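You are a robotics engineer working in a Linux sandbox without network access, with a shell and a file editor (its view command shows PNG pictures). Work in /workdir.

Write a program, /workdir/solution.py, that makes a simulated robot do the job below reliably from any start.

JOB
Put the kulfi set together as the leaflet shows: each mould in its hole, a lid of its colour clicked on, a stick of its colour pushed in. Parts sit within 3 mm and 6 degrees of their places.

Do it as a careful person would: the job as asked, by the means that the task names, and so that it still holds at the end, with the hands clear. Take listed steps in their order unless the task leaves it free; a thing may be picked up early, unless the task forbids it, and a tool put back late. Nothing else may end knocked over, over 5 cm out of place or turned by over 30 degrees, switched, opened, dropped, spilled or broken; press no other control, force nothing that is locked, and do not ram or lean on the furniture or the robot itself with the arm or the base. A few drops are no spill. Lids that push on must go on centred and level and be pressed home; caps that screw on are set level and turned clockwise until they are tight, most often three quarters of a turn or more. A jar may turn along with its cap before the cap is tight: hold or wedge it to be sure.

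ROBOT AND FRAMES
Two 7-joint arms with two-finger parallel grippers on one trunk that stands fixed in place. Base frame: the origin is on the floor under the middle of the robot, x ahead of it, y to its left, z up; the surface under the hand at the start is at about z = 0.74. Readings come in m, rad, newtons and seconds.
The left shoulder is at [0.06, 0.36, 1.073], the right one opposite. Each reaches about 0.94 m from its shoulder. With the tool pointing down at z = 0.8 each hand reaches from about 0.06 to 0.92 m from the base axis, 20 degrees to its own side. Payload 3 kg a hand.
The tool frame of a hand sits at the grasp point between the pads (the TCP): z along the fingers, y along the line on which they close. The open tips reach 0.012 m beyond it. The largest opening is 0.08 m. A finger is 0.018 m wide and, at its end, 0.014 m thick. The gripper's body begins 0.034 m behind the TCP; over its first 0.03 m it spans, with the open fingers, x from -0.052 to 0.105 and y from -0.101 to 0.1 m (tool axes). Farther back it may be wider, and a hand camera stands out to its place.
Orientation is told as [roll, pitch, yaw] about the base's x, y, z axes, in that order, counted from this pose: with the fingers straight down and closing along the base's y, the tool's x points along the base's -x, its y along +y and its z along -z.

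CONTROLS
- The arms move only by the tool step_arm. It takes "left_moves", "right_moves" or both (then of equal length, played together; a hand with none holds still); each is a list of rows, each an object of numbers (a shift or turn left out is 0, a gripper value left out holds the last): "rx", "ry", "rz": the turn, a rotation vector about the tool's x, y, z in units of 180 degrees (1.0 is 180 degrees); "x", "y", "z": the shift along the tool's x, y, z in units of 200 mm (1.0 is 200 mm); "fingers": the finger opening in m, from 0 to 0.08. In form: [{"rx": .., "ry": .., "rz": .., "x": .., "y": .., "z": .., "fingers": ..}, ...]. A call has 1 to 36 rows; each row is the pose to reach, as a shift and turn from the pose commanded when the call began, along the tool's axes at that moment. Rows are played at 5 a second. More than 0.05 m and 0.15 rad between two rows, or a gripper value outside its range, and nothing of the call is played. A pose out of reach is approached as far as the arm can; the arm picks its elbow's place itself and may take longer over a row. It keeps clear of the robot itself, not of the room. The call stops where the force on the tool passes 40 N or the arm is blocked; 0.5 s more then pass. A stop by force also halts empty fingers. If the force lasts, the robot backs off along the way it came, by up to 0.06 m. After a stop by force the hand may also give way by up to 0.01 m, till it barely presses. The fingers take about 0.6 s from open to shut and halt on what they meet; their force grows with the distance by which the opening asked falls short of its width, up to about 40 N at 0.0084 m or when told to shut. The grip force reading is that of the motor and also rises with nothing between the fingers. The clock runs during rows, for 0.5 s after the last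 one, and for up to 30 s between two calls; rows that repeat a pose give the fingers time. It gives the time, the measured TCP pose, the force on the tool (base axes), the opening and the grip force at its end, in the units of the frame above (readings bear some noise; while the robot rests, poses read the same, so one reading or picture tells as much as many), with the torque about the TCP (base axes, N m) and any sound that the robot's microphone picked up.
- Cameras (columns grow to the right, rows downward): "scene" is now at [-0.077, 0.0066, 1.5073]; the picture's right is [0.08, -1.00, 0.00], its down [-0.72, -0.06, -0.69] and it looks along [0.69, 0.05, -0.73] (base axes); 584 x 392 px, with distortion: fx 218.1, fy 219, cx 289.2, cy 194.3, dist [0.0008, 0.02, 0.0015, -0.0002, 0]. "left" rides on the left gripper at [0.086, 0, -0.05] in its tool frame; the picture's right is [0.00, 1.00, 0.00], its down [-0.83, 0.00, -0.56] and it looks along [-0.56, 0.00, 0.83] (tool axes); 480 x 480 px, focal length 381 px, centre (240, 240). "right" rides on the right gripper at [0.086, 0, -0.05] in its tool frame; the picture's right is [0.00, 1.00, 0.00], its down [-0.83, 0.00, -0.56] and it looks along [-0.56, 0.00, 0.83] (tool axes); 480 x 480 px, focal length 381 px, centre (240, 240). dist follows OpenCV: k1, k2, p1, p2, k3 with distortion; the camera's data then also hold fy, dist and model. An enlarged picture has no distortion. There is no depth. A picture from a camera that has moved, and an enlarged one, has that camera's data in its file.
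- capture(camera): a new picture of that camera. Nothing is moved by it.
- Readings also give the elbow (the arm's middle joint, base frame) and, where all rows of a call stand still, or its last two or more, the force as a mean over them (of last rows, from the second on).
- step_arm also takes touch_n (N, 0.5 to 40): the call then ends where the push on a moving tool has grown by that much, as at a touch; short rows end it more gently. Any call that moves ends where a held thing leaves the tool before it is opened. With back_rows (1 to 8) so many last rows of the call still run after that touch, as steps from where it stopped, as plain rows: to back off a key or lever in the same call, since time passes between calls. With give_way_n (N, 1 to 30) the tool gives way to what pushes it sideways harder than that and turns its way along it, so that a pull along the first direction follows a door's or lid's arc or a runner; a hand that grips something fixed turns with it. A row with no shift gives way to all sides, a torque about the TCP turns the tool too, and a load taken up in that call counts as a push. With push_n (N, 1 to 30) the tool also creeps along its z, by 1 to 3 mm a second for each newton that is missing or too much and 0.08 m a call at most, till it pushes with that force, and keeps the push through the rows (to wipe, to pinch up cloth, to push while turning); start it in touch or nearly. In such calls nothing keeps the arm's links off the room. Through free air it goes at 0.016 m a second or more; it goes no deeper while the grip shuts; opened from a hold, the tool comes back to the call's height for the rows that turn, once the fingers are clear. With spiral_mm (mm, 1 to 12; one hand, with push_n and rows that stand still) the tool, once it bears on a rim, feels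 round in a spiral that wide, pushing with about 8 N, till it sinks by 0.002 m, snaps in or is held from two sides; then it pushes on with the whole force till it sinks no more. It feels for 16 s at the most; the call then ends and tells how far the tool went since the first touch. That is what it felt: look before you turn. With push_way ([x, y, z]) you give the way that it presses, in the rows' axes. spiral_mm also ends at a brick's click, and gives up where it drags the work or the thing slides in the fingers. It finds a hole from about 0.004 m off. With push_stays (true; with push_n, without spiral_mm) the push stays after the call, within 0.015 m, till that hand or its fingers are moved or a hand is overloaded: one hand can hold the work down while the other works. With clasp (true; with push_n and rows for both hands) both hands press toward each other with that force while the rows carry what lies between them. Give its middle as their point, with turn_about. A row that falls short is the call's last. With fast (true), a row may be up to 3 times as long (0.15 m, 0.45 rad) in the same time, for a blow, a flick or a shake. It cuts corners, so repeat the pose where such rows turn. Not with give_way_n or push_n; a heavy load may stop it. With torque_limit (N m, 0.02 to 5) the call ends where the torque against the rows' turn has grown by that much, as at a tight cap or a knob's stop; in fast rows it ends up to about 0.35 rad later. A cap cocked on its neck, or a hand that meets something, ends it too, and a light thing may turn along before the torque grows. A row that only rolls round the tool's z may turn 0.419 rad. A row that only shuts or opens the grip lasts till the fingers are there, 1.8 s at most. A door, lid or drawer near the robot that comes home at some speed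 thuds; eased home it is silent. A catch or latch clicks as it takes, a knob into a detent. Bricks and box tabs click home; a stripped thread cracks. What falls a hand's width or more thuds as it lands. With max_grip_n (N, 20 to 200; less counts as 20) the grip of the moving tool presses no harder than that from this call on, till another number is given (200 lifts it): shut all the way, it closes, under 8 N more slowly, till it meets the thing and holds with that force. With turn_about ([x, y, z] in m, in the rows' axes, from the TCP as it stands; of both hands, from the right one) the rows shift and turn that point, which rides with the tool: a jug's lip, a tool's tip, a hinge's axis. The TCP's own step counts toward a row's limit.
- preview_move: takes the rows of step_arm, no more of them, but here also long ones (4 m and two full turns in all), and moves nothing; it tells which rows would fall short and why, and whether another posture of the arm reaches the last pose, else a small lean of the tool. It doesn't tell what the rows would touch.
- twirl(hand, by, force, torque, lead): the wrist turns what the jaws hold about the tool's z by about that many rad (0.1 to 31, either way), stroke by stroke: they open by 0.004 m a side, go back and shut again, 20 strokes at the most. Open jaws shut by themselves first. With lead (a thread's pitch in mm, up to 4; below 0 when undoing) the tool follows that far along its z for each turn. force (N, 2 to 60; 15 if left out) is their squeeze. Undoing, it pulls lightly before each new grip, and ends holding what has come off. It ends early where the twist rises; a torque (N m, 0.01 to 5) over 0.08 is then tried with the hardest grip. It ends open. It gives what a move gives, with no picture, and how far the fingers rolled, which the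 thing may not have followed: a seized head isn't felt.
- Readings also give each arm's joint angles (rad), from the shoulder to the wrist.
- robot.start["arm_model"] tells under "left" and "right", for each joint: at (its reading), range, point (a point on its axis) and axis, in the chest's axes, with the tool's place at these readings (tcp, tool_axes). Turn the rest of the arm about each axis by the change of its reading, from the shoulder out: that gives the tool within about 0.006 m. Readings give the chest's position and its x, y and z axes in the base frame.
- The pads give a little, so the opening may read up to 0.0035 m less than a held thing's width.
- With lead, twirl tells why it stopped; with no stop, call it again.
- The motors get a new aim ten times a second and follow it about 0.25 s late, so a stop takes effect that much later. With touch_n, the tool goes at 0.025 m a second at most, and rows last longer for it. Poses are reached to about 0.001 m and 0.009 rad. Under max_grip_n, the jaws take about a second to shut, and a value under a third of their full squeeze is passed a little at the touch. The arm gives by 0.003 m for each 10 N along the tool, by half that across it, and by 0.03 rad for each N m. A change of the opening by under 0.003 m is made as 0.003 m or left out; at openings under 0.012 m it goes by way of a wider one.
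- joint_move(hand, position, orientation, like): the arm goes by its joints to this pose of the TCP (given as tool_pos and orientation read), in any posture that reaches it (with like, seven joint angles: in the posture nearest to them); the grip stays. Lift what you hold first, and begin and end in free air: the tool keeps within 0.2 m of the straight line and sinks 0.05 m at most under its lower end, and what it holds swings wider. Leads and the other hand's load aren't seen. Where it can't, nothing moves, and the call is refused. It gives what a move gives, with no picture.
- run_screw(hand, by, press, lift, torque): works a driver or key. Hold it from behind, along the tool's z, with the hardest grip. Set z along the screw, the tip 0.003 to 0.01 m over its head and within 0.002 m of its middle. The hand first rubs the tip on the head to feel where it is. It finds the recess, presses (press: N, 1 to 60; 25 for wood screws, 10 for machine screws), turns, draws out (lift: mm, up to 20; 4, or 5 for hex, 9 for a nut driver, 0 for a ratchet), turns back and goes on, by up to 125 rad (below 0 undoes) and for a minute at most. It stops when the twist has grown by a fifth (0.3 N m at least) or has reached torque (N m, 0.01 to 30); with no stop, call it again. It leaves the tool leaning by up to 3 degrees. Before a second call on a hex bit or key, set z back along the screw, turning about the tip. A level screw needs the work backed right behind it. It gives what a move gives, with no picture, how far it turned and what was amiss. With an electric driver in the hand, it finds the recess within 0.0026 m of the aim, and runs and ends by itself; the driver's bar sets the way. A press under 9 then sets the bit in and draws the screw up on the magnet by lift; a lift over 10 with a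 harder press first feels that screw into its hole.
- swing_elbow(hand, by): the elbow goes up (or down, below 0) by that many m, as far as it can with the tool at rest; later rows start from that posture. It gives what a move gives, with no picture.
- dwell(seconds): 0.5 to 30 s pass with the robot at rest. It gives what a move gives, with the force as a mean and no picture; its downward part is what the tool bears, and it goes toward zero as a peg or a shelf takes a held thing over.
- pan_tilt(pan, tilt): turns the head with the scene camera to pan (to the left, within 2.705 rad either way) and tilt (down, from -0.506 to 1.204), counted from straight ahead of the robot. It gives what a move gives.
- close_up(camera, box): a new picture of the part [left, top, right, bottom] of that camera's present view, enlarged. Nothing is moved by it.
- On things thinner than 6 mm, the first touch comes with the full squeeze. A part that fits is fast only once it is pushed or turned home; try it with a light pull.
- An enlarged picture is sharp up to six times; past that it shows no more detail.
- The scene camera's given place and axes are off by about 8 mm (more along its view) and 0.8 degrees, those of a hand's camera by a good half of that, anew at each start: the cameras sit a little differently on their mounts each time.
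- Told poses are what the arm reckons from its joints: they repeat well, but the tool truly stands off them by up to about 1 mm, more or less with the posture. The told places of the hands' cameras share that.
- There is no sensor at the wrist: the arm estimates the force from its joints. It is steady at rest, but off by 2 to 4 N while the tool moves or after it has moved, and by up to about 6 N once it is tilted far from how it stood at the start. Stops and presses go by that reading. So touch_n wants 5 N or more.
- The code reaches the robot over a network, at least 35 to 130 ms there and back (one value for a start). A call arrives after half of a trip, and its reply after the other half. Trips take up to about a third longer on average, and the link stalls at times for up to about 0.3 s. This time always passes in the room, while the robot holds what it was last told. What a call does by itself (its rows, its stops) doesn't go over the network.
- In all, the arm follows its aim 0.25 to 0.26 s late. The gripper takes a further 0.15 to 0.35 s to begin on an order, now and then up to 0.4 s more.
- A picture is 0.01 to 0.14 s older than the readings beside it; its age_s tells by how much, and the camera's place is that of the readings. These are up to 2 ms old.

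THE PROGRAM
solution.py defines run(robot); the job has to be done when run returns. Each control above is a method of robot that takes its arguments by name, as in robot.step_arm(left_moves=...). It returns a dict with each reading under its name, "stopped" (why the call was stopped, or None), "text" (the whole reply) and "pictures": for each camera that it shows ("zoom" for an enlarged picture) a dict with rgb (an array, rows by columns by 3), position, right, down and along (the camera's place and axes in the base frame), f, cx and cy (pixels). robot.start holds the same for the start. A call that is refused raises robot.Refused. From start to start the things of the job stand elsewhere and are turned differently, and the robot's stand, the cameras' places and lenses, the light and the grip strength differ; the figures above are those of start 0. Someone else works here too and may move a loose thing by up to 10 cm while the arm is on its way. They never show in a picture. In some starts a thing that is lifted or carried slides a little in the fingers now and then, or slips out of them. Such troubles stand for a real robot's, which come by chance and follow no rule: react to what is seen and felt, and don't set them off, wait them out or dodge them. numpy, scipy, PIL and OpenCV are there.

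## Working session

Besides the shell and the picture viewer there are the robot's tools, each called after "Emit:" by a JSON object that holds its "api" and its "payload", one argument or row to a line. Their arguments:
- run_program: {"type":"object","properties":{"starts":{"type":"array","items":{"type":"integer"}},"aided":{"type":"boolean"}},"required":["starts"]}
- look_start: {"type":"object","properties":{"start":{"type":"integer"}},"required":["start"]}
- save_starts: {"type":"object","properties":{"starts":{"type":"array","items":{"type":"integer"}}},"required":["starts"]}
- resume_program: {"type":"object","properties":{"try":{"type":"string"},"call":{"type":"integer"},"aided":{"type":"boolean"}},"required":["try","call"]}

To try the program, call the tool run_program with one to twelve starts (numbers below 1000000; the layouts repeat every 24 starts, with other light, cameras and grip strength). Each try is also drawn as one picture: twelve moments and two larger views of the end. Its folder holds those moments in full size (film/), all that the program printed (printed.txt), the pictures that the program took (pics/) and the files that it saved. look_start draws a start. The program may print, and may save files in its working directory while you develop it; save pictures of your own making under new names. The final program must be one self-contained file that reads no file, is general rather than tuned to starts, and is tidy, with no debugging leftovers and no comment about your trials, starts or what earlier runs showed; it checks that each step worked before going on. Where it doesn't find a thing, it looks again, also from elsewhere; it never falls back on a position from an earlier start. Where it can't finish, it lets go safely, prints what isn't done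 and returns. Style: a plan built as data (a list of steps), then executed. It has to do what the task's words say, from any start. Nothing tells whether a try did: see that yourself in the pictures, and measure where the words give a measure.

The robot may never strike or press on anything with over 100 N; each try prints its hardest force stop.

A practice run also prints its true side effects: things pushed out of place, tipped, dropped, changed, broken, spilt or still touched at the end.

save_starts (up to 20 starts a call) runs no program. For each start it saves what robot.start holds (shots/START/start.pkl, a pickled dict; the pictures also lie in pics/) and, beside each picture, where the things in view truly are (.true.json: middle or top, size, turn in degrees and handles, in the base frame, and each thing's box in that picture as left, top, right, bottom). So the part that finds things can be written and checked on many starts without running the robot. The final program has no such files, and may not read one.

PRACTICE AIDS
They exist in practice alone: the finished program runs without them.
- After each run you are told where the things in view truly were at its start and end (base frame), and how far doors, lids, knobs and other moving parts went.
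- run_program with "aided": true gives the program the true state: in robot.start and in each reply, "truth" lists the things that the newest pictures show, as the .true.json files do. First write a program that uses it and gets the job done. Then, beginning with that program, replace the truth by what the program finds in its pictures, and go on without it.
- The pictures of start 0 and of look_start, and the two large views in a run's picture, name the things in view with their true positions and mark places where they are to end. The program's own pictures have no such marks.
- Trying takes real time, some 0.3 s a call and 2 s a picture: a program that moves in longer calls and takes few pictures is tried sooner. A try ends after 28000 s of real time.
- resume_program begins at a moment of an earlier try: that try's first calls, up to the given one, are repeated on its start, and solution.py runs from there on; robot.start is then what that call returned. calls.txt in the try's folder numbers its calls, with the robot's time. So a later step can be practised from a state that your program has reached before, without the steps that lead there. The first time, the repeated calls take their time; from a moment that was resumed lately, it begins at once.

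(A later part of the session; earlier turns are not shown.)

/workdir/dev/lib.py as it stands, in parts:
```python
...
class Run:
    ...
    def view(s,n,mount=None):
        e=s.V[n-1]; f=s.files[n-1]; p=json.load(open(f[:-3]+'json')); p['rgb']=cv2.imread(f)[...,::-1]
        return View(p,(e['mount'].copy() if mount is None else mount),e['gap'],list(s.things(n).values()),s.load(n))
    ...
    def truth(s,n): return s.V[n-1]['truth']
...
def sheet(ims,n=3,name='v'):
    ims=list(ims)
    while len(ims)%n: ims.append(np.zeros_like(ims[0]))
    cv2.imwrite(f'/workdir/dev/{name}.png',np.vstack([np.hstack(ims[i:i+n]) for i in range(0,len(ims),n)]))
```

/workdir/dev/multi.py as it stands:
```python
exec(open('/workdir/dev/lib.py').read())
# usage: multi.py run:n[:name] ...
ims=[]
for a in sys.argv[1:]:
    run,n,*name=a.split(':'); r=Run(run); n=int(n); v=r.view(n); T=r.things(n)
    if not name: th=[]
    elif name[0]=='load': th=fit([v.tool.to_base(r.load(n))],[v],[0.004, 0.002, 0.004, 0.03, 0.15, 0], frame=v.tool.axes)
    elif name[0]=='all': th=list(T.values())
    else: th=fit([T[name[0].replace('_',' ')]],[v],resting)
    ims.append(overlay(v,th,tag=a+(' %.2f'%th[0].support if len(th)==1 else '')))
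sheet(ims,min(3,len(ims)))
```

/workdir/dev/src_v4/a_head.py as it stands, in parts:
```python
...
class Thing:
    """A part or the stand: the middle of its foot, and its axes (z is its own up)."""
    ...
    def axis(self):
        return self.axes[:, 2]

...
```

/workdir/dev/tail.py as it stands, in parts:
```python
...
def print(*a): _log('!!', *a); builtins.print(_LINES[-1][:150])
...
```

Emit:
{"api": "run_program", "payload": {
  "starts": [16,18,19,20,21,22,23],
  "aided": true
}}

```text
start 16: the program ran to its end; ended at 830 s after 530 calls; force stops 0; side effects: none; picture: runs/022_start16/film.png
truly, at the start (base frame, m): kulfi stand middle [0.805, 0.171, 0.765], turned -14.0 degrees; red mould middle [0.518, 0.199, 0.78], turned 55.0 degrees; red stick middle [0.602, 0.075, 0.791], turned -90.0 degrees; yellow mould middle [0.753, 0.448, 0.78], turned 176.0 degrees; yellow stick middle [0.601, 0.21, 0.791], turned -90.0 degrees; green mould middle [0.831, 0.359, 0.78], turned -44.0 degrees; green stick middle [0.602, 0.03, 0.791], turned -90.0 degrees; blue mould middle [0.623, 0.41, 0.78], turned 25.0 degrees; blue stick middle [0.602, 0.12, 0.791], turned -90.0 degrees; pink mould middle [0.938, 0.469, 0.78], turned 137.0 degrees; pink stick middle [0.602, -0.015, 0.791], turned -90.0 degrees; purple mould middle [0.727, 0.625, 0.78], turned -72.0 degrees; purple stick middle [0.601, 0.165, 0.791], turned -90.0 degrees; red lid middle [0.872, -0.263, 0.749], turned 156.0 degrees; yellow lid middle [0.639, -0.215, 0.749], turned 164.0 degrees; green lid middle [0.743, -0.02, 0.749], turned 50.0 degrees
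truly, at the end (base frame, m): kulfi stand middle [0.73, 0.007, 0.765], turned -94.0 degrees; red mould middle [0.77, 0.074, 0.788], turned 36.0 degrees; red stick middle [0.77, 0.073, 0.826], turned -90.0 degrees; yellow mould middle [0.765, 0.003, 0.788], turned 175.0 degrees; yellow stick middle [0.766, 0.004, 0.826], turned -79.0 degrees; green mould middle [0.76, -0.066, 0.788], turned -119.0 degrees; green stick middle [0.76, -0.066, 0.826], turned -100.0 degrees; blue mould middle [0.699, 0.079, 0.788], turned 15.0 degrees; blue stick middle [0.7, 0.079, 0.826], turned -90.0 degrees; pink mould middle [0.695, 0.009, 0.788], turned 87.0 degrees; pink stick middle [0.695, 0.008, 0.826], turned -79.0 degrees; purple mould middle [0.69, -0.061, 0.788], turned -101.0 degrees; purple stick middle [0.69, -0.061, 0.826], turned -109.0 degrees; red lid middle [0.77, 0.074, 0.829], turned -174.0 degrees; yellow lid middle [0.765, 0.003, 0.829], turned 144.0 degrees; green lid middle [0.76, -0.066, 0.829], turned 41.0 degrees
[9s p1] !! find the set and read the leaflet: the right hand fell short of its goal
[16s p2] !! find the set and read the leaflet: the right hand fell short of its goal
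[210s p43] !! fit the green mould: the green mould is not where it was
[239s p50] !! fit the green mould: the right hand fell short of its goal
[246s p51] !! fit the green mould: the right hand fell short of its goal
[830s p195] !! The kulfi set is put together.
[830s p195] !! END cpu 54 home 18

start 18: the program ran to its end; ended at 662 s after 437 calls; force stops 0; side effects: none; picture: runs/022_start18/film.png
truly, at the start (base frame, m): kulfi stand middle [0.721, 0.14, 0.765], turned -95.0 degrees; red mould middle [0.591, 0.409, 0.78], turned 84.0 degrees; red stick middle [0.539, 0.07, 0.791], turned -89.0 degrees; yellow mould middle [0.791, 0.31, 0.78], turned -120.0 degrees; yellow stick middle [0.536, 0.205, 0.791], turned -89.0 degrees; green mould middle [0.709, 0.369, 0.78], turned -24.0 degrees; green stick middle [0.54, 0.025, 0.791], turned -89.0 degrees; blue mould middle [0.785, 0.458, 0.78], turned 29.0 degrees; blue stick middle [0.538, 0.115, 0.791], turned -89.0 degrees; pink mould middle [0.658, 0.499, 0.78], turned -173.0 degrees; pink stick middle [0.541, -0.02, 0.791], turned -89.0 degrees; purple mould middle [0.564, 0.288, 0.78], turned -136.0 degrees; purple stick middle [0.537, 0.16, 0.791], turned -89.0 degrees; red lid middle [0.636, -0.113, 0.749], turned 14.0 degrees; yellow lid middle [0.554, -0.118, 0.749], turned 89.0 degrees; green lid middle [0.777, -0.059, 0.749], turned -24.0 degrees
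truly, at the end (base frame, m): kulfi stand middle [0.662, 0.037, 0.765], turned -95.0 degrees; red mould middle [0.703, 0.104, 0.788], turned 56.0 degrees; red stick middle [0.703, 0.103, 0.826], turned -79.0 degrees; yellow mould middle [0.697, 0.033, 0.788], turned -142.0 degrees; yellow stick middle [0.697, 0.033, 0.826], turned -98.0 degrees; green mould middle [0.691, -0.036, 0.788], turned -65.0 degrees; green stick middle [0.691, -0.036, 0.826], turned -89.0 degrees; blue mould middle [0.633, 0.109, 0.788], turned 18.0 degrees; blue stick middle [0.634, 0.109, 0.826], turned -89.0 degrees; pink mould middle [0.627, 0.039, 0.788], turned 157.0 degrees; pink stick middle [0.627, 0.038, 0.826], turned -109.0 degrees; purple mould middle [0.62, -0.03, 0.788], turned -136.0 degrees; purple stick middle [0.62, -0.031, 0.826], turned -99.0 degrees; red lid middle [0.703, 0.104, 0.829], turned -25.0 degrees; yellow lid middle [0.697, 0.033, 0.829], turned 69.0 degrees; green lid middle [0.691, -0.036, 0.829], turned -114.0 degrees
[9s p1] !! find the set and read the leaflet: the right hand fell short of its goal
[16s p2] !! find the set and read the leaflet: the right hand fell short of its goal
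[662s p161] !! The kulfi set is put together.
[662s p161] !! END cpu 47 home 18

start 19: the program ran to its end; ended at 711 s after 440 calls; force stops 0; side effects: none; picture: runs/022_start19/film.png
truly, at the start (base frame, m): kulfi stand middle [0.727, 0.094, 0.765], turned -115.0 degrees; red mould middle [0.49, 0.263, 0.78], turned -127.0 degrees; red stick middle [0.515, 0.03, 0.791], turned -94.0 degrees; yellow mould middle [0.645, 0.314, 0.78], turned -116.0 degrees; yellow stick middle [0.525, 0.164, 0.791], turned -94.0 degrees; green mould middle [0.575, 0.389, 0.78], turned 124.0 degrees; green stick middle [0.512, -0.015, 0.791], turned -94.0 degrees; blue mould middle [0.722, 0.402, 0.78], turned -58.0 degrees; blue stick middle [0.518, 0.074, 0.791], turned -94.0 degrees; pink mould middle [0.568, 0.305, 0.78], turned 30.0 degrees; pink stick middle [0.508, -0.06, 0.791], turned -94.0 degrees; purple mould middle [0.794, 0.356, 0.78], turned 67.0 degrees; purple stick middle [0.522, 0.119, 0.791], turned -94.0 degrees; red lid middle [0.629, -0.238, 0.749], turned -69.0 degrees; yellow lid middle [0.849, -0.415, 0.749], turned 116.0 degrees; green lid middle [0.711, -0.386, 0.749], turned 36.0 degrees
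truly, at the end (base frame, m): kulfi stand middle [0.652, 0.02, 0.765], turned -105.0 degrees; red mould middle [0.704, 0.078, 0.788], turned -141.0 degrees; red stick middle [0.704, 0.078, 0.826], turned -83.0 degrees; yellow mould middle [0.686, 0.011, 0.788], turned -138.0 degrees; yellow stick middle [0.686, 0.01, 0.826], turned -95.0 degrees; green mould middle [0.668, -0.057, 0.788], turned 84.0 degrees; green stick middle [0.668, -0.057, 0.826], turned -94.0 degrees; blue mould middle [0.637, 0.096, 0.788], turned -76.0 degrees; blue stick middle [0.637, 0.097, 0.826], turned -84.0 degrees; pink mould middle [0.618, 0.029, 0.788], turned 11.0 degrees; pink stick middle [0.618, 0.03, 0.826], turned -74.0 degrees; purple mould middle [0.601, -0.038, 0.788], turned 45.0 degrees; purple stick middle [0.601, -0.038, 0.826], turned -104.0 degrees; red lid middle [0.704, 0.078, 0.829], turned -105.0 degrees; yellow lid middle [0.686, 0.011, 0.829], turned -143.0 degrees; green lid middle [0.668, -0.057, 0.829], turned 25.0 degrees
[10s p1] !! find the set and read the leaflet: the right hand fell short of its goal
[16s p2] !! find the set and read the leaflet: the right hand fell short of its goal
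[711s p161] !! The kulfi set is put together.
[711s p161] !! END cpu 44 home 18

start 20: the program ran to its end; ended at 690 s after 416 calls; force stops 0; side effects: none; picture: runs/022_start20/film.png
truly, at the start (base frame, m): kulfi stand middle [0.742, 0.069, 0.765], turned 160.0 degrees; red mould middle [0.688, 0.232, 0.78], turned 34.0 degrees; red stick middle [0.548, 0.08, 0.791], turned -95.0 degrees; yellow mould middle [0.655, 0.312, 0.78], turned -161.0 degrees; yellow stick middle [0.559, 0.214, 0.791], turned -95.0 degrees; green mould middle [0.851, 0.351, 0.78], turned 137.0 degrees; green stick middle [0.544, 0.035, 0.791], turned -95.0 degrees; blue mould middle [0.62, 0.46, 0.78], turned 83.0 degrees; blue stick middle [0.552, 0.124, 0.791], turned -95.0 degrees; pink mould middle [0.489, 0.323, 0.78], turned 179.0 degrees; pink stick middle [0.541, -0.01, 0.791], turned -95.0 degrees; purple mould middle [0.459, 0.185, 0.78], turned -148.0 degrees; purple stick middle [0.555, 0.169, 0.791], turned -95.0 degrees; red lid middle [0.834, -0.202, 0.749], turned -151.0 degrees; yellow lid middle [0.81, -0.11, 0.749], turned 137.0 degrees; green lid middle [0.5, -0.199, 0.749], turned 172.0 degrees
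truly, at the end (base frame, m): kulfi stand middle [0.697, 0.024, 0.765], turned 110.0 degrees; red mould middle [0.706, 0.101, 0.788], turned 25.0 degrees; red stick middle [0.548, 0.08, 0.791], turned -95.0 degrees; yellow mould middle [0.73, 0.036, 0.788], turned 179.0 degrees; yellow stick middle [0.559, 0.214, 0.791], turned -95.0 degrees; green mould middle [0.753, -0.029, 0.788], turned 139.0 degrees; green stick middle [0.544, 0.035, 0.791], turned -95.0 degrees; blue mould middle [0.639, 0.079, 0.788], turned 82.0 degrees; blue stick middle [0.552, 0.124, 0.791], turned -95.0 degrees; pink mould middle [0.663, 0.012, 0.788], turned 119.0 degrees; pink stick middle [0.541, -0.01, 0.791], turned -95.0 degrees; purple mould middle [0.688, -0.053, 0.788], turned 155.0 degrees; purple stick middle [0.555, 0.169, 0.791], turned -95.0 degrees; red lid middle [0.706, 0.101, 0.829], turned -123.0 degrees; yellow lid middle [0.73, 0.036, 0.829], turned 98.0 degrees; green lid middle [0.753, -0.029, 0.829], turned 175.0 degrees
[10s p1] !! find the set and read the leaflet: the right hand fell short of its goal
[17s p2] !! find the set and read the leaflet: the right hand fell short of its goal
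[128s p28] !! draw the stand into reach: the yellow lid is not where it was
[137s p29] !! draw the stand into reach: the right hand fell short of its goal
[143s p30] !! draw the stand into reach: the right hand fell short of its goal
[574s p128] !! fit the blue lid: the blue lid slipped out of the fingers
[582s p129] !! fit the blue lid: the right hand fell short of its goal
[588s p130] !! fit the blue lid: the right hand fell short of its goal
[667s p148] !! fit the blue lid: the blue lid is not where it was
[675s p149] !! fit the blue lid: the right hand fell short of its goal
[682s p150] !! fit the blue lid: the right hand fell short of its goal
[690s p150] !! Not done: fit the blue lid; fit the green stick; fit the yellow stick; fit the red stick; fit the purple stick; fit the pink stick; fit
[690s p150] !! END cpu 54 home 11

start 21: the program ran to its end; ended at 357 s after 200 calls; force stops 0; side effects: none; picture: runs/022_start21/film.png
truly, at the start (base frame, m): kulfi stand middle [0.826, 0.119, 0.765], turned -6.0 degrees; red mould middle [0.601, 0.44, 0.78], turned 107.0 degrees; red stick middle [0.621, 0.191, 0.791], turned -87.0 degrees; yellow mould middle [0.785, 0.295, 0.78], turned 136.0 degrees; yellow stick middle [0.613, 0.326, 0.791], turned -87.0 degrees; green mould middle [0.678, 0.51, 0.78], turned 107.0 degrees; green stick middle [0.623, 0.146, 0.791], turned -87.0 degrees; blue mould middle [0.888, 0.278, 0.78], turned -178.0 degrees; blue stick middle [0.618, 0.236, 0.791], turned -87.0 degrees; pink mould middle [0.907, 0.416, 0.78], turned 166.0 degrees; pink stick middle [0.625, 0.102, 0.791], turned -87.0 degrees; purple mould middle [0.701, 0.432, 0.78], turned 159.0 degrees; purple stick middle [0.616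, 0.281, 0.791], turned -87.0 degrees; red lid middle [0.647, -0.183, 0.749], turned 94.0 degrees; yellow lid middle [0.676, -0.084, 0.749], turned 68.0 degrees; green lid middle [0.64, 0.014, 0.749], turned 121.0 degrees
truly, at the end (base frame, m): kulfi stand middle [0.826, 0.119, 0.765], turned -6.0 degrees; red mould middle [0.601, 0.44, 0.78], turned 107.0 degrees; red stick middle [0.621, 0.191, 0.791], turned -87.0 degrees; yellow mould middle [0.785, 0.295, 0.78], turned 136.0 degrees; yellow stick middle [0.613, 0.326, 0.791], turned -87.0 degrees; green mould middle [0.678, 0.51, 0.78], turned 107.0 degrees; green stick middle [0.623, 0.146, 0.791], turned -87.0 degrees; blue mould middle [0.888, 0.278, 0.78], turned -178.0 degrees; blue stick middle [0.618, 0.236, 0.791], turned -87.0 degrees; pink mould middle [0.907, 0.416, 0.78], turned 166.0 degrees; pink stick middle [0.625, 0.102, 0.791], turned -87.0 degrees; purple mould middle [0.701, 0.432, 0.78], turned 159.0 degrees; purple stick middle [0.616, 0.281, 0.791], turned -87.0 degrees; red lid middle [0.76, -0.22, 0.749], turned 84.0 degrees; yellow lid middle [0.8, 0.401, 0.749], turned -137.0 degrees; green lid middle [0.759, 0.481, 0.749], turned 50.0 degrees
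[34s p7] !! find the set and read the leaflet: the right hand fell short of its goal
[40s p8] !! find the set and read the leaflet: the right hand fell short of its goal
[245s p50] !! draw the stand into reach: found no way to move the pink lid aside
[245s p50] !! draw the stand into reach: found no way to move the pink lid aside
[279s p57] !! draw the stand into reach: the right hand fell short of its goal
[286s p58] !! draw the stand into reach: the right hand fell short of its goal
[322s p70] !! draw the stand into reach: found no way to move the pink lid aside
[352s p77] !! draw the stand into reach: the right hand fell short of its goal
[357s p77] !! Not done: draw the stand into reach; clear the room round the stand; fit the green mould; fit the yellow mould; fit the red mould; fit t
[357s p77] !! END cpu 30 home 0

start 22: the program ran to its end; ended at 887 s after 556 calls; force stops 0; side effects: none; picture: runs/022_start22/film.png
truly, at the start (base frame, m): kulfi stand middle [0.752, -0.053, 0.765], turned -148.0 degrees; red mould middle [0.524, 0.272, 0.78], turned -116.0 degrees; red stick middle [0.502, -0.085, 0.791], turned -94.0 degrees; yellow mould middle [0.742, 0.103, 0.78], turned 11.0 degrees; yellow stick middle [0.511, 0.05, 0.791], turned -94.0 degrees; green mould middle [0.737, 0.176, 0.78], turned 44.0 degrees; green stick middle [0.499, -0.13, 0.791], turned -94.0 degrees; blue mould middle [0.613, 0.172, 0.78], turned -111.0 degrees; blue stick middle [0.505, -0.04, 0.791], turned -94.0 degrees; pink mould middle [0.503, 0.198, 0.78], turned 14.0 degrees; pink stick middle [0.497, -0.175, 0.791], turned -94.0 degrees; purple mould middle [0.625, 0.335, 0.78], turned -143.0 degrees; purple stick middle [0.508, 0.005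, 0.791], turned -94.0 degrees; red lid middle [0.721, -0.39, 0.749], turned -168.0 degrees; yellow lid middle [0.55, -0.379, 0.749], turned 55.0 degrees; green lid middle [0.697, -0.23, 0.749], turned 44.0 degrees
truly, at the end (base frame, m): kulfi stand middle [0.678, -0.053, 0.765], turned -138.0 degrees; red mould middle [0.754, -0.033, 0.788], turned -81.0 degrees; red stick middle [0.754, -0.033, 0.826], turned -103.0 degrees; yellow mould middle [0.701, -0.078, 0.788], turned 1.0 degrees; yellow stick middle [0.702, -0.078, 0.826], turned -114.0 degrees; green mould middle [0.649, -0.126, 0.788], turned 24.0 degrees; green stick middle [0.649, -0.127, 0.826], turned -84.0 degrees; blue mould middle [0.708, 0.02, 0.788], turned -118.0 degrees; blue stick middle [0.707, 0.019, 0.826], turned -94.0 degrees; pink mould middle [0.655, -0.027, 0.788], turned -8.0 degrees; pink stick middle [0.656, -0.027, 0.826], turned -92.0 degrees; purple mould middle [0.602, -0.074, 0.788], turned -172.0 degrees; purple stick middle [0.603, -0.075, 0.826], turned -93.0 degrees; red lid middle [0.754, -0.033, 0.829], turned -127.0 degrees; yellow lid middle [0.701, -0.078, 0.829], turned 95.0 degrees; green lid middle [0.649, -0.126, 0.829], turned 42.0 degrees
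[29s p7] !! find the set and read the leaflet: the right hand fell short of its goal
[36s p8] !! find the set and read the leaflet: the right hand fell short of its goal
[230s p51] !! fit the red mould: the red mould is not where it was
[238s p52] !! fit the red mould: the right hand fell short of its goal
[244s p53] !! fit the red mould: the right hand fell short of its goal
[717s p168] !! fit the pink stick: the pink stick is not where it was
[747s p175] !! fit the pink stick: the right hand fell short of its goal
[753s p176] !! fit the pink stick: the right hand fell short of its goal
[886s p208] !! The kulfi set is put together.
[886s p208] !! END cpu 54 home 18

start 23: the program ran to its end; ended at 764 s after 482 calls; force stops 0; side effects: none; picture: runs/022_start23/film.png
truly, at the start (base frame, m): kulfi stand middle [0.787, 0.004, 0.765], turned 16.0 degrees; red mould middle [0.667, 0.161, 0.78], turned 39.0 degrees; red stick middle [0.579, -0.024, 0.791], turned -90.0 degrees; yellow mould middle [0.861, 0.182, 0.78], turned 32.0 degrees; yellow stick middle [0.579, 0.111, 0.791], turned -90.0 degrees; green mould middle [0.54, 0.282, 0.78], turned 95.0 degrees; green stick middle [0.579, -0.069, 0.791], turned -90.0 degrees; blue mould middle [0.627, 0.265, 0.78], turned -93.0 degrees; blue stick middle [0.579, 0.021, 0.791], turned -90.0 degrees; pink mould middle [0.799, 0.317, 0.78], turned 112.0 degrees; pink stick middle [0.579, -0.114, 0.791], turned -90.0 degrees; purple mould middle [0.65, 0.359, 0.78], turned -74.0 degrees; purple stick middle [0.579, 0.066, 0.791], turned -90.0 degrees; red lid middle [0.601, -0.207, 0.749], turned -71.0 degrees; yellow lid middle [0.865, -0.393, 0.749], turned -119.0 degrees; green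 lid middle [0.835, -0.256, 0.749], turned 151.0 degrees
truly, at the end (base frame, m): kulfi stand middle [0.713, 0.005, 0.765], turned 86.0 degrees; red mould middle [0.753, 0.073, 0.788], turned 61.0 degrees; red stick middle [0.753, 0.073, 0.826], turned -79.0 degrees; yellow mould middle [0.748, 0.002, 0.788], turned -17.0 degrees; yellow stick middle [0.748, 0.002, 0.826], turned -91.0 degrees; green mould middle [0.743, -0.067, 0.788], turned 96.0 degrees; green stick middle [0.744, -0.067, 0.826], turned -90.0 degrees; blue mould middle [0.682, 0.077, 0.788], turned -93.0 degrees; blue stick middle [0.682, 0.078, 0.826], turned -100.0 degrees; pink mould middle [0.679, 0.007, 0.788], turned 113.0 degrees; pink stick middle [0.679, 0.008, 0.826], turned -79.0 degrees; purple mould middle [0.673, -0.063, 0.788], turned -72.0 degrees; purple stick middle [0.674, -0.063, 0.826], turned -100.0 degrees; red lid middle [0.753, 0.073, 0.829], turned -70.0 degrees; yellow lid middle [0.748, 0.002, 0.829], turned -88.0 degrees; green lid middle [0.743, -0.067, 0.829], turned -177.0 degrees
[11s p1] !! find the set and read the leaflet: the right hand fell short of its goal
[17s p2] !! find the set and read the leaflet: the right hand fell short of its goal
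[764s p175] !! The kulfi set is put together.
[764s p175] !! END cpu 68 home 18
```

```bash
cd /workdir; grep -h SHORT runs/022_start20/log.txt | head -3 | cut -c1-250; grep -v SHORT runs/022_start21/log.txt | cut -c1-200 | head -70; echo; grep -v SHORT runs/022_start20/log.txt | cut -c1-200 | sed -n '/PICK blue lid/,$p' | tail -40
```

```text
[8s p1]    SHORT righ (row 7: the arm is stretched; short by 0.02 m and 0.017 rad) [0.445, 0.913, 0.166, 0.443, -0.105, 1.838, 0.529] [0.7043, -0.0069, 1.155] [0.002, 0.056, -0.004]
[9s p1]    SHORT righ (row 1: the arm is stretched; short by 0.02 m and 0.017 rad) [0.443, 0.904, 0.166, 0.457, -0.103, 1.831, 0.529] [0.7048, -0.0071, 1.155] [0.002, 0.054, -0.004]
[10s p1]    SHORT righ (row 1: the arm is stretched; short by 0.019 m and 0.017 rad) [0.447, 0.916, 0.162, 0.436, -0.101, 1.838, 0.518] [0.7055, -0.0072, 1.1549] [0.003, 0.052, 0.005]
[4s p0]    unwind right [0.126, -0.773, -0.564, 2.531, -0.394, 1.319, -0.197]
[34s p7] !! find the set and read the leaflet: the right hand fell short of its goal
[40s p8] !! find the set and read the leaflet: the right hand fell short of its goal
[105s p26]    unwind right [-2.512, 1.141, 2.286, 2.491, -0.757, 1.597, 0.162]
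[129s p32] FIND ALL
[129s p32]    found; weak [('wood rack', 0.66)] missing [] home 0
[129s p32] LEARNT ['red', 'yellow', 'green', 'blue', 'pink', 'purple'] [[-3.3, 2.5, -9.8, -6.6, 4.3, 1.0], [5.2, -2.9, 4.2, 1.0, -3.1, -4.7]]
[129s p32]    sup [0.99, 0.66, 0.0, 0.92, 0.97, 0.83, 0.96, 0.91, 0.94, 0.98, 0.97, 0.97, 0.97, 0.96, 0.95, 0.93, 0.86, 0.83, 0.93, 0.89, 0.89]
[129s p32] STAND [827.2 117.9 740. ] -6 shift [-150. -180.    0.] twist 80 ['red lid', 'yellow lid', 'green lid', 'pink lid']
[129s p32] PICK red lid right cost 0.00 w 50 at [ 648.5 -183.6  740. ] lean 0 yaw 60 tilt -0
[147s p33]    sight red lid sup 0.92 shift [0.  0.9 0.4] err[1.5 0.3 0.4]
[151s p34]    sight red lid sup 0.94 shift [-0.3  0.3 -0.2] err[1.2 0.5 0.2]
[153s p35]    sight red lid sup 0.93 shift [ 0.4 -0.   0. ] err[1.6 0.5 0.2]
[156s p36]    load sup 0.89 moved 0.3 foot [ 0.4  0.2 13. ] axis [-0.5 -0.3] err[ 0.8 -0.   0.3]
[156s p36]  PUT cost 1.01 [ 760. -220.  740.] lean 0 yaw 50 tilt 1
[159s p37]    load sup 0.88 moved 0.0 foot [ 0.4  0.2 13. ] axis [-0.5 -0.3] err[ 1.  -0.   0.8]
[167s p37]    stop touch 7.0 heard None z 0.7527 F [0.7, -0.7, 1.0] gap 0.0493
[170s p38]    sight red lid sup 0.93 shift [ 0.8 -0.1  0.4] err[ 0.8 -0.1  0.4]
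[170s p38] STAND [827.2 117.9 740. ] -6 shift [-150. -180.    0.] twist 80 ['yellow lid', 'green lid', 'pink lid']
[170s p38] PICK yellow lid left cost 0.03 w 50 at [677.8 -85.1 740. ] lean 0 yaw -120 tilt -5
[182s p39]    sight yellow lid sup 0.86 shift [-0.9 -0.3  0.3] err[ 1.  -1.4  0.3]
[187s p40]    sight yellow lid sup 0.94 shift [-0.1  0.1 -0.5] err[ 0.9 -1.3 -0.2]
[189s p41]    sight yellow lid sup 0.86 shift [-0.  -0.1 -0.3] err[ 0.9 -1.4 -0.5]
[193s p42]    load sup 0.86 moved 0.7 foot [-1.  -0.1 13.8] axis [ 2.1 -0.2] err[ 0.5 -1.1 -0.5]
[193s p42]  PUT cost 1.18 [800. 400. 740.] lean 0 yaw 30 tilt -2
[201s p43]    load sup 0.92 moved 0.3 foot [-0.7 -0.2 13.7] axis [ 2. -0.] err[ 0.7 -1.6  0.4]
[208s p43]    stop touch 7.0 heard None z 0.7544 F [-1.2, 0.3, 1.1] gap 0.0478
[211s p44]    sight yellow lid sup 0.91 shift [ 1.  -0.4 -0.1] err[ 1.  -1.4 -0.1]
[211s p44] STAND [827.2 117.9 740. ] -6 shift [-150. -180.    0.] twist 80 ['green lid', 'pink lid']
[211s p44] PICK green lid left cost 0.07 w 50 at [641.3  12.6 740. ] lean 0 yaw -110 tilt 5
[218s p45]    sight green lid sup 0.91 shift [-0.8 -0.  -0.2] err[ 0.5 -1.4 -0.2]
[223s p46]    sight green lid sup 0.94 shift [ 0.1 -0.3  0. ] err[ 0.6 -1.7 -0.1]
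[226s p47]    sight green lid sup 0.78 shift [ 0.1 -0.1 -0.1] err[ 0.7 -1.8 -0.2]
[229s p48]    load sup 0.73 moved 0.5 foot [ 1.7 -0.1 14.5] axis [-5.6  0.1] err[ 0.3 -0.7 -0.4]
[229s p48]  PUT cost 1.75 [760. 480. 740.] lean 0 yaw 180 tilt 6
[235s p49]    load sup 0.89 moved 0.2 foot [ 1.8  0.  14.4] axis [-5.5  0.3] err[ 1.2 -1.6  0.1]
[243s p49]    stop touch 7.0 heard None z 0.7552 F [-0.5, 0.8, 0.3] gap 0.0487
[245s p50]    sight green lid sup 0.93 shift [-0.2  0.1  0.3] err[ 0.8 -0.9  0.3]
[245s p50] STAND [827.2 117.9 740. ] -6 shift [-150. -180.    0.] twist 80 ['pink lid']
[245s p50] !! draw the stand into reach: found no way to move the pink lid aside
[245s p50] STAND [827.2 117.9 740. ] -6 shift [-150. -180.    0.] twist 80 ['pink lid']
[245s p50] !! draw the stand into reach: found no way to move the pink lid aside
[279s p57] !! draw the stand into reach: the right hand fell short of its goal
[286s p58] !! draw the stand into reach: the right hand fell short of its goal
[322s p70] FIND ALL
[322s p70]    found; weak [('wood rack', 0.66)] missing [] home 0
[322s p70] STAND [827.2 117.8 740. ] -6 shift [-150. -180.    0.] twist 80 ['pink lid']
[322s p70] !! draw the stand into reach: found no way to move the pink lid aside
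[352s p77] !! draw the stand into reach: the right hand fell short of its goal
[357s p77] !! Not done: draw the stand into reach; clear the room round the stand; fit the green mould; fit the yellow mould; fit the red mould; fit the purple mould; fit the pink mould; fit the blue 
[357s p77] !! END cpu 30 home 0

[557s p124] PICK blue lid right cost 0.00 w 50 at [ 682.1 -371.2  740. ] lean 0 yaw 40 tilt -0
[561s p125]    sight blue lid sup 0.92 shift [0.1 0.4 0.3] 
[566s p126]    sight blue lid sup 0.94 shift [-0.2  0.1 -0.1] 
[568s p127]    sight blue lid sup 0.94 shift [ 0.1  0.1 -0.2] 
[571s p128]    load sup 0.92 moved 0.5 foot [ 0.3  0.3 13.1] axis [-0.9  0. ] 
[571s p128]  INSERT cost 0.04 [638.7  78.7 820. ] yaw 60 tilt 1
[574s p128]    stop stopped in row 9 (right hand): the held thing left the tool; the commanded pose is now the measured one None heard thud z 0.8916 F [-1.6, 0.4, 1.5] gap 0.0182
[574s p128] !! fit the blue lid: the blue lid slipped out of the fingers
[582s p129] !! fit the blue lid: the right hand fell short of its goal
[588s p130] !! fit the blue lid: the right hand fell short of its goal
[625s p142] FIND ALL
[625s p142]    found; weak [] missing [] home 11
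[625s p142] PICK blue lid right cost 0.61 w 50 at [775.3 -95.9 740. ] lean 0 yaw 110 tilt 20
[638s p143]    sight blue lid sup 0.91 shift [-3.9  0.2  6.9] 
[643s p144]    sight blue lid sup 0.94 shift [ 0.2 -0.4  0.1] 
[645s p145]    sight blue lid sup 0.66 shift [-0.2  0.   0.5] err[-0.5 -1.1  7.5]
[648s p146]    load sup 0.90 moved 4.6 foot [ 6.4  0.7 12.4] axis [-45.2   0.5] 
[648s p146]  PUT cost 6.36 [ 496.9 -208.5  764.8] lean 90 yaw 70 tilt -38
[654s p147]    load sup 0.91 moved 2.0 foot [ 4.8  0.6 13.7] axis [-45.4   0.2] err[ 0.2  2.4 -3.8]
[667s p148] !! fit the blue lid: the blue lid is not where it was
[675s p149] !! fit the blue lid: the right hand fell short of its goal
[682s p150] !! fit the blue lid: the right hand fell short of its goal
[688s p150]    unwind right [0.454, -0.962, -0.777, 2.501, -0.621, 1.454, 0.019]
[690s p150] !! Not done: fit the blue lid; fit the green stick; fit the yellow stick; fit the red stick; fit the purple stick; fit the pink stick; fit the blue stick; check the finished set
[690s p150] !! END cpu 54 home 11
```

View /workdir/runs/022_start21/film.png

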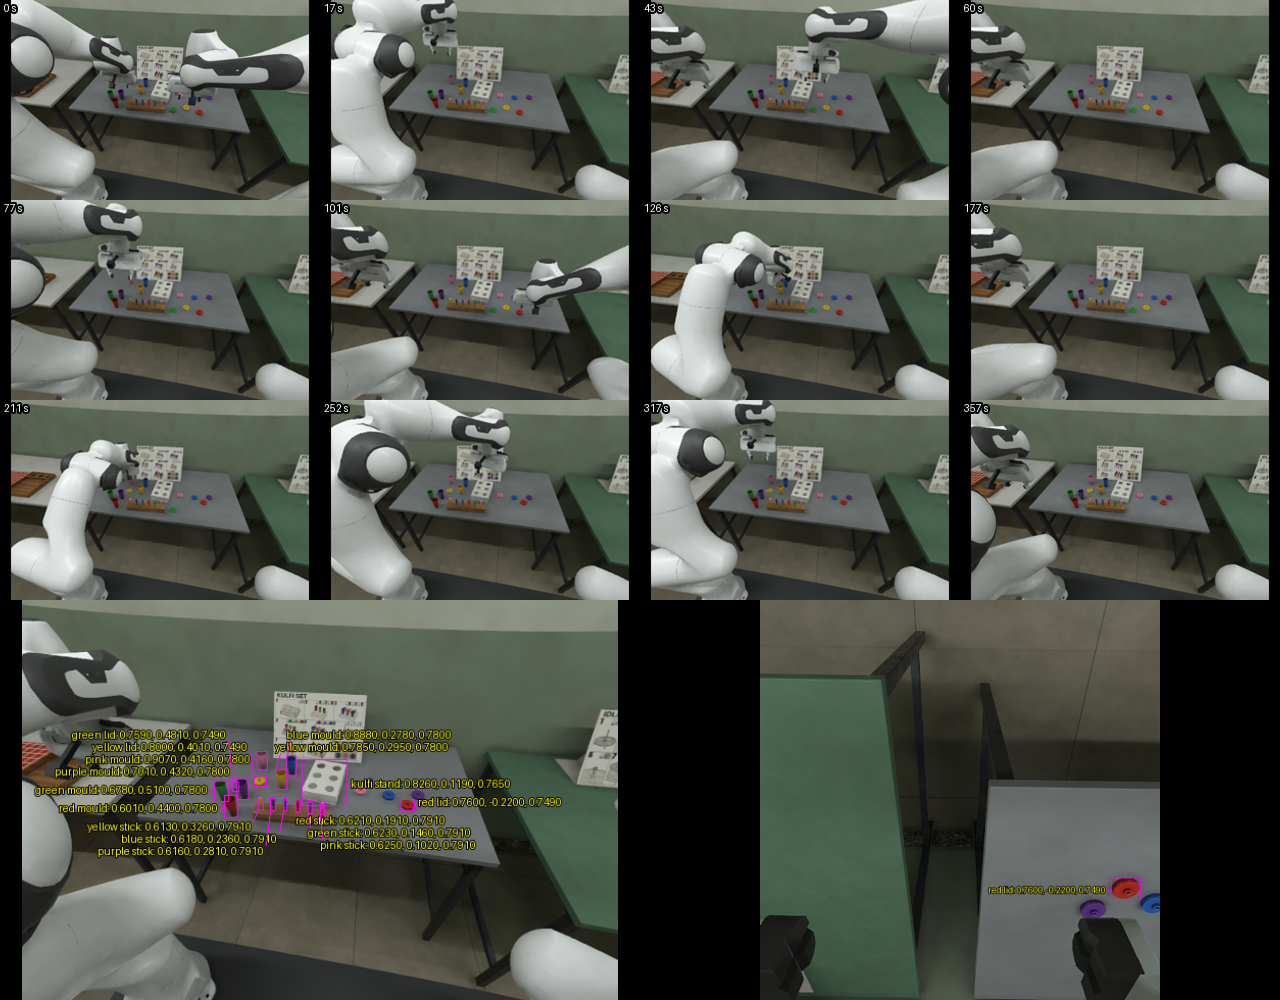

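```bash
cd /workdir; python dev/multi.py 022_start20:143 022_start20:144 022_start20:145 022_start20:146:load 022_start20:147:load 022_start20:148; python - <<'E'
exec(open('/workdir/dev/lib.py').read())
r=Run('022_start20')
for n in (145,147,148,149): print(n,r.truth(n).get('blue lid'))
E
```

```text
145 {'name': 'blue lid', 'centre': [0.772, -0.095, 0.749], 'size': [0.05, 0.05, 0.018], 'yaw': 12.0, 'tilt': 180, 'foot_top_z': [0.74, 0.758]}
147 {'name': 'blue lid', 'centre': [0.533, -0.115, 0.886], 'size': [0.05, 0.05, 0.018], 'yaw': -26.0, 'tilt': 123, 'foot_top_z': [0.857, 0.914]}
148 {'name': 'blue lid', 'centre': [0.495, -0.221, 0.749], 'size': [0.05, 0.05, 0.018], 'yaw': -31.0, 'tilt': 180, 'foot_top_z': [0.74, 0.758]}
149 None
```

View /workdir/dev/v.png

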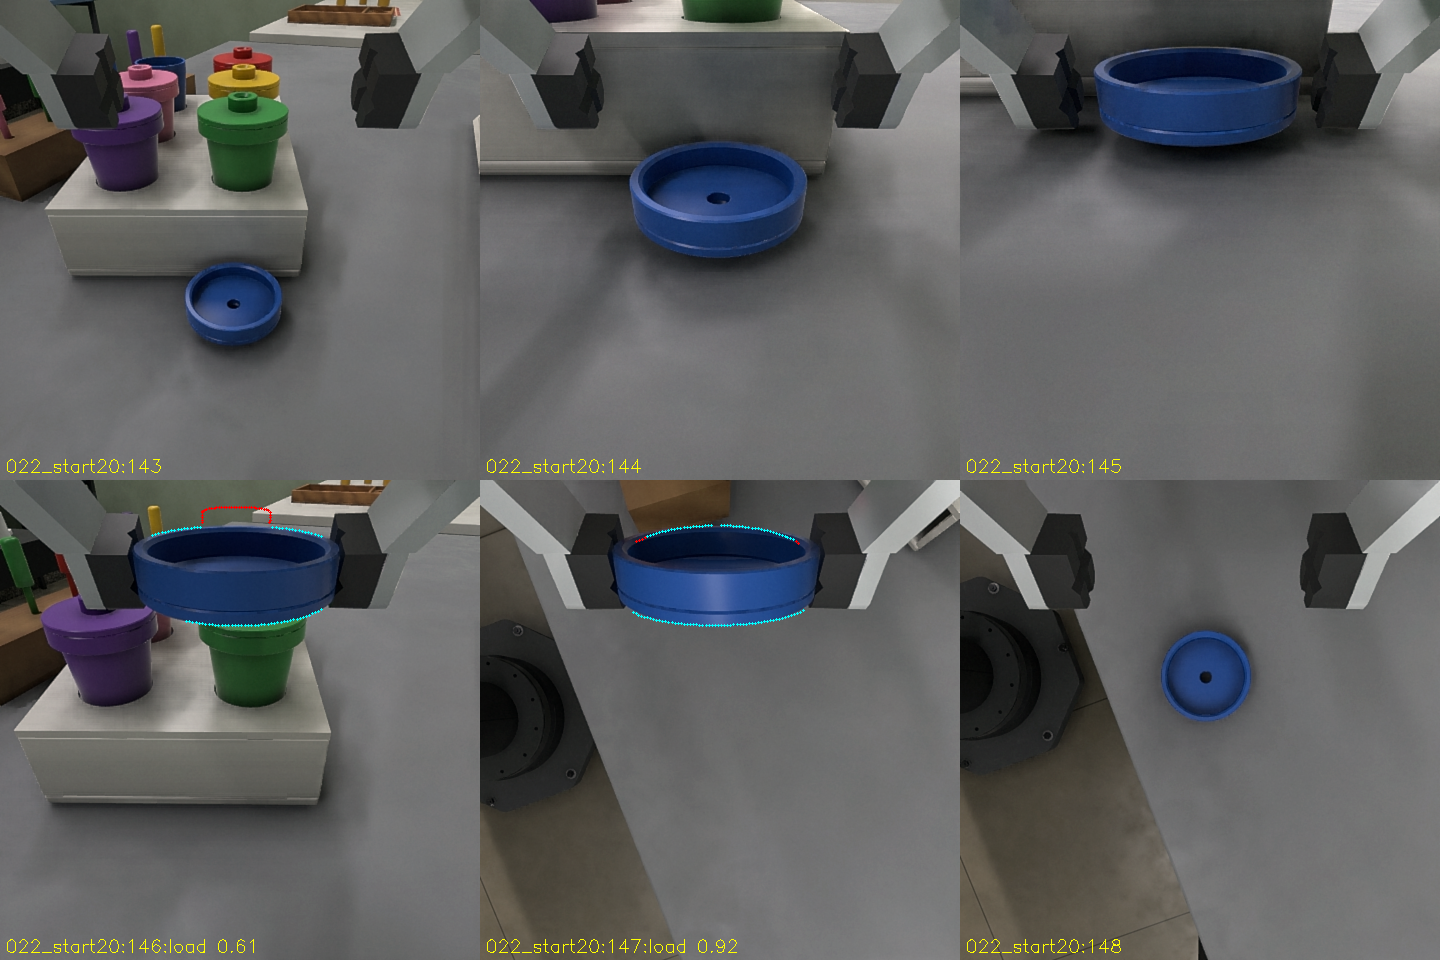

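```bash
cd /workdir; cat > dev/t26.py <<'E'
exec(open('/workdir/dev/lib.py').read())
import random
random.seed(int(sys.argv[1]))
C=[]
for d in sorted(glob.glob('/workdir/runs/02[12]*')):
    r=Run(os.path.basename(d))
    for e in r.V:
        if e['load'] and e['load']['kind']=='lid': C.append((np.degrees(Thing(**e['load']).axis[0]),os.path.basename(d),e['n']))
C.sort(); print(len(C))
idx=np.unique(np.r_[np.linspace(0,len(C)-1,14).astype(int),[3,6,10,15,len(C)-4,len(C)-8]])[:20]
ims=[]
for k in idx:
    a,run,n=C[k]; v=Run(run).view(n)
    im=np.uint8(np.clip(v.rgb*130,0,255))[::-1,::-1,::-1][0:240,110:370]
    im=cv2.resize(im,None,fx=1.3,fy=1.3,interpolation=cv2.INTER_CUBIC); cv2.putText(im,f'{run[:3]}_{run[9:]}:{n} {a:.0f}',(5,300),0,0.55,(0,255,255),1); ims.append(im)
sheet(ims,5)
E
python dev/t26.py 0
```

```text
289
```

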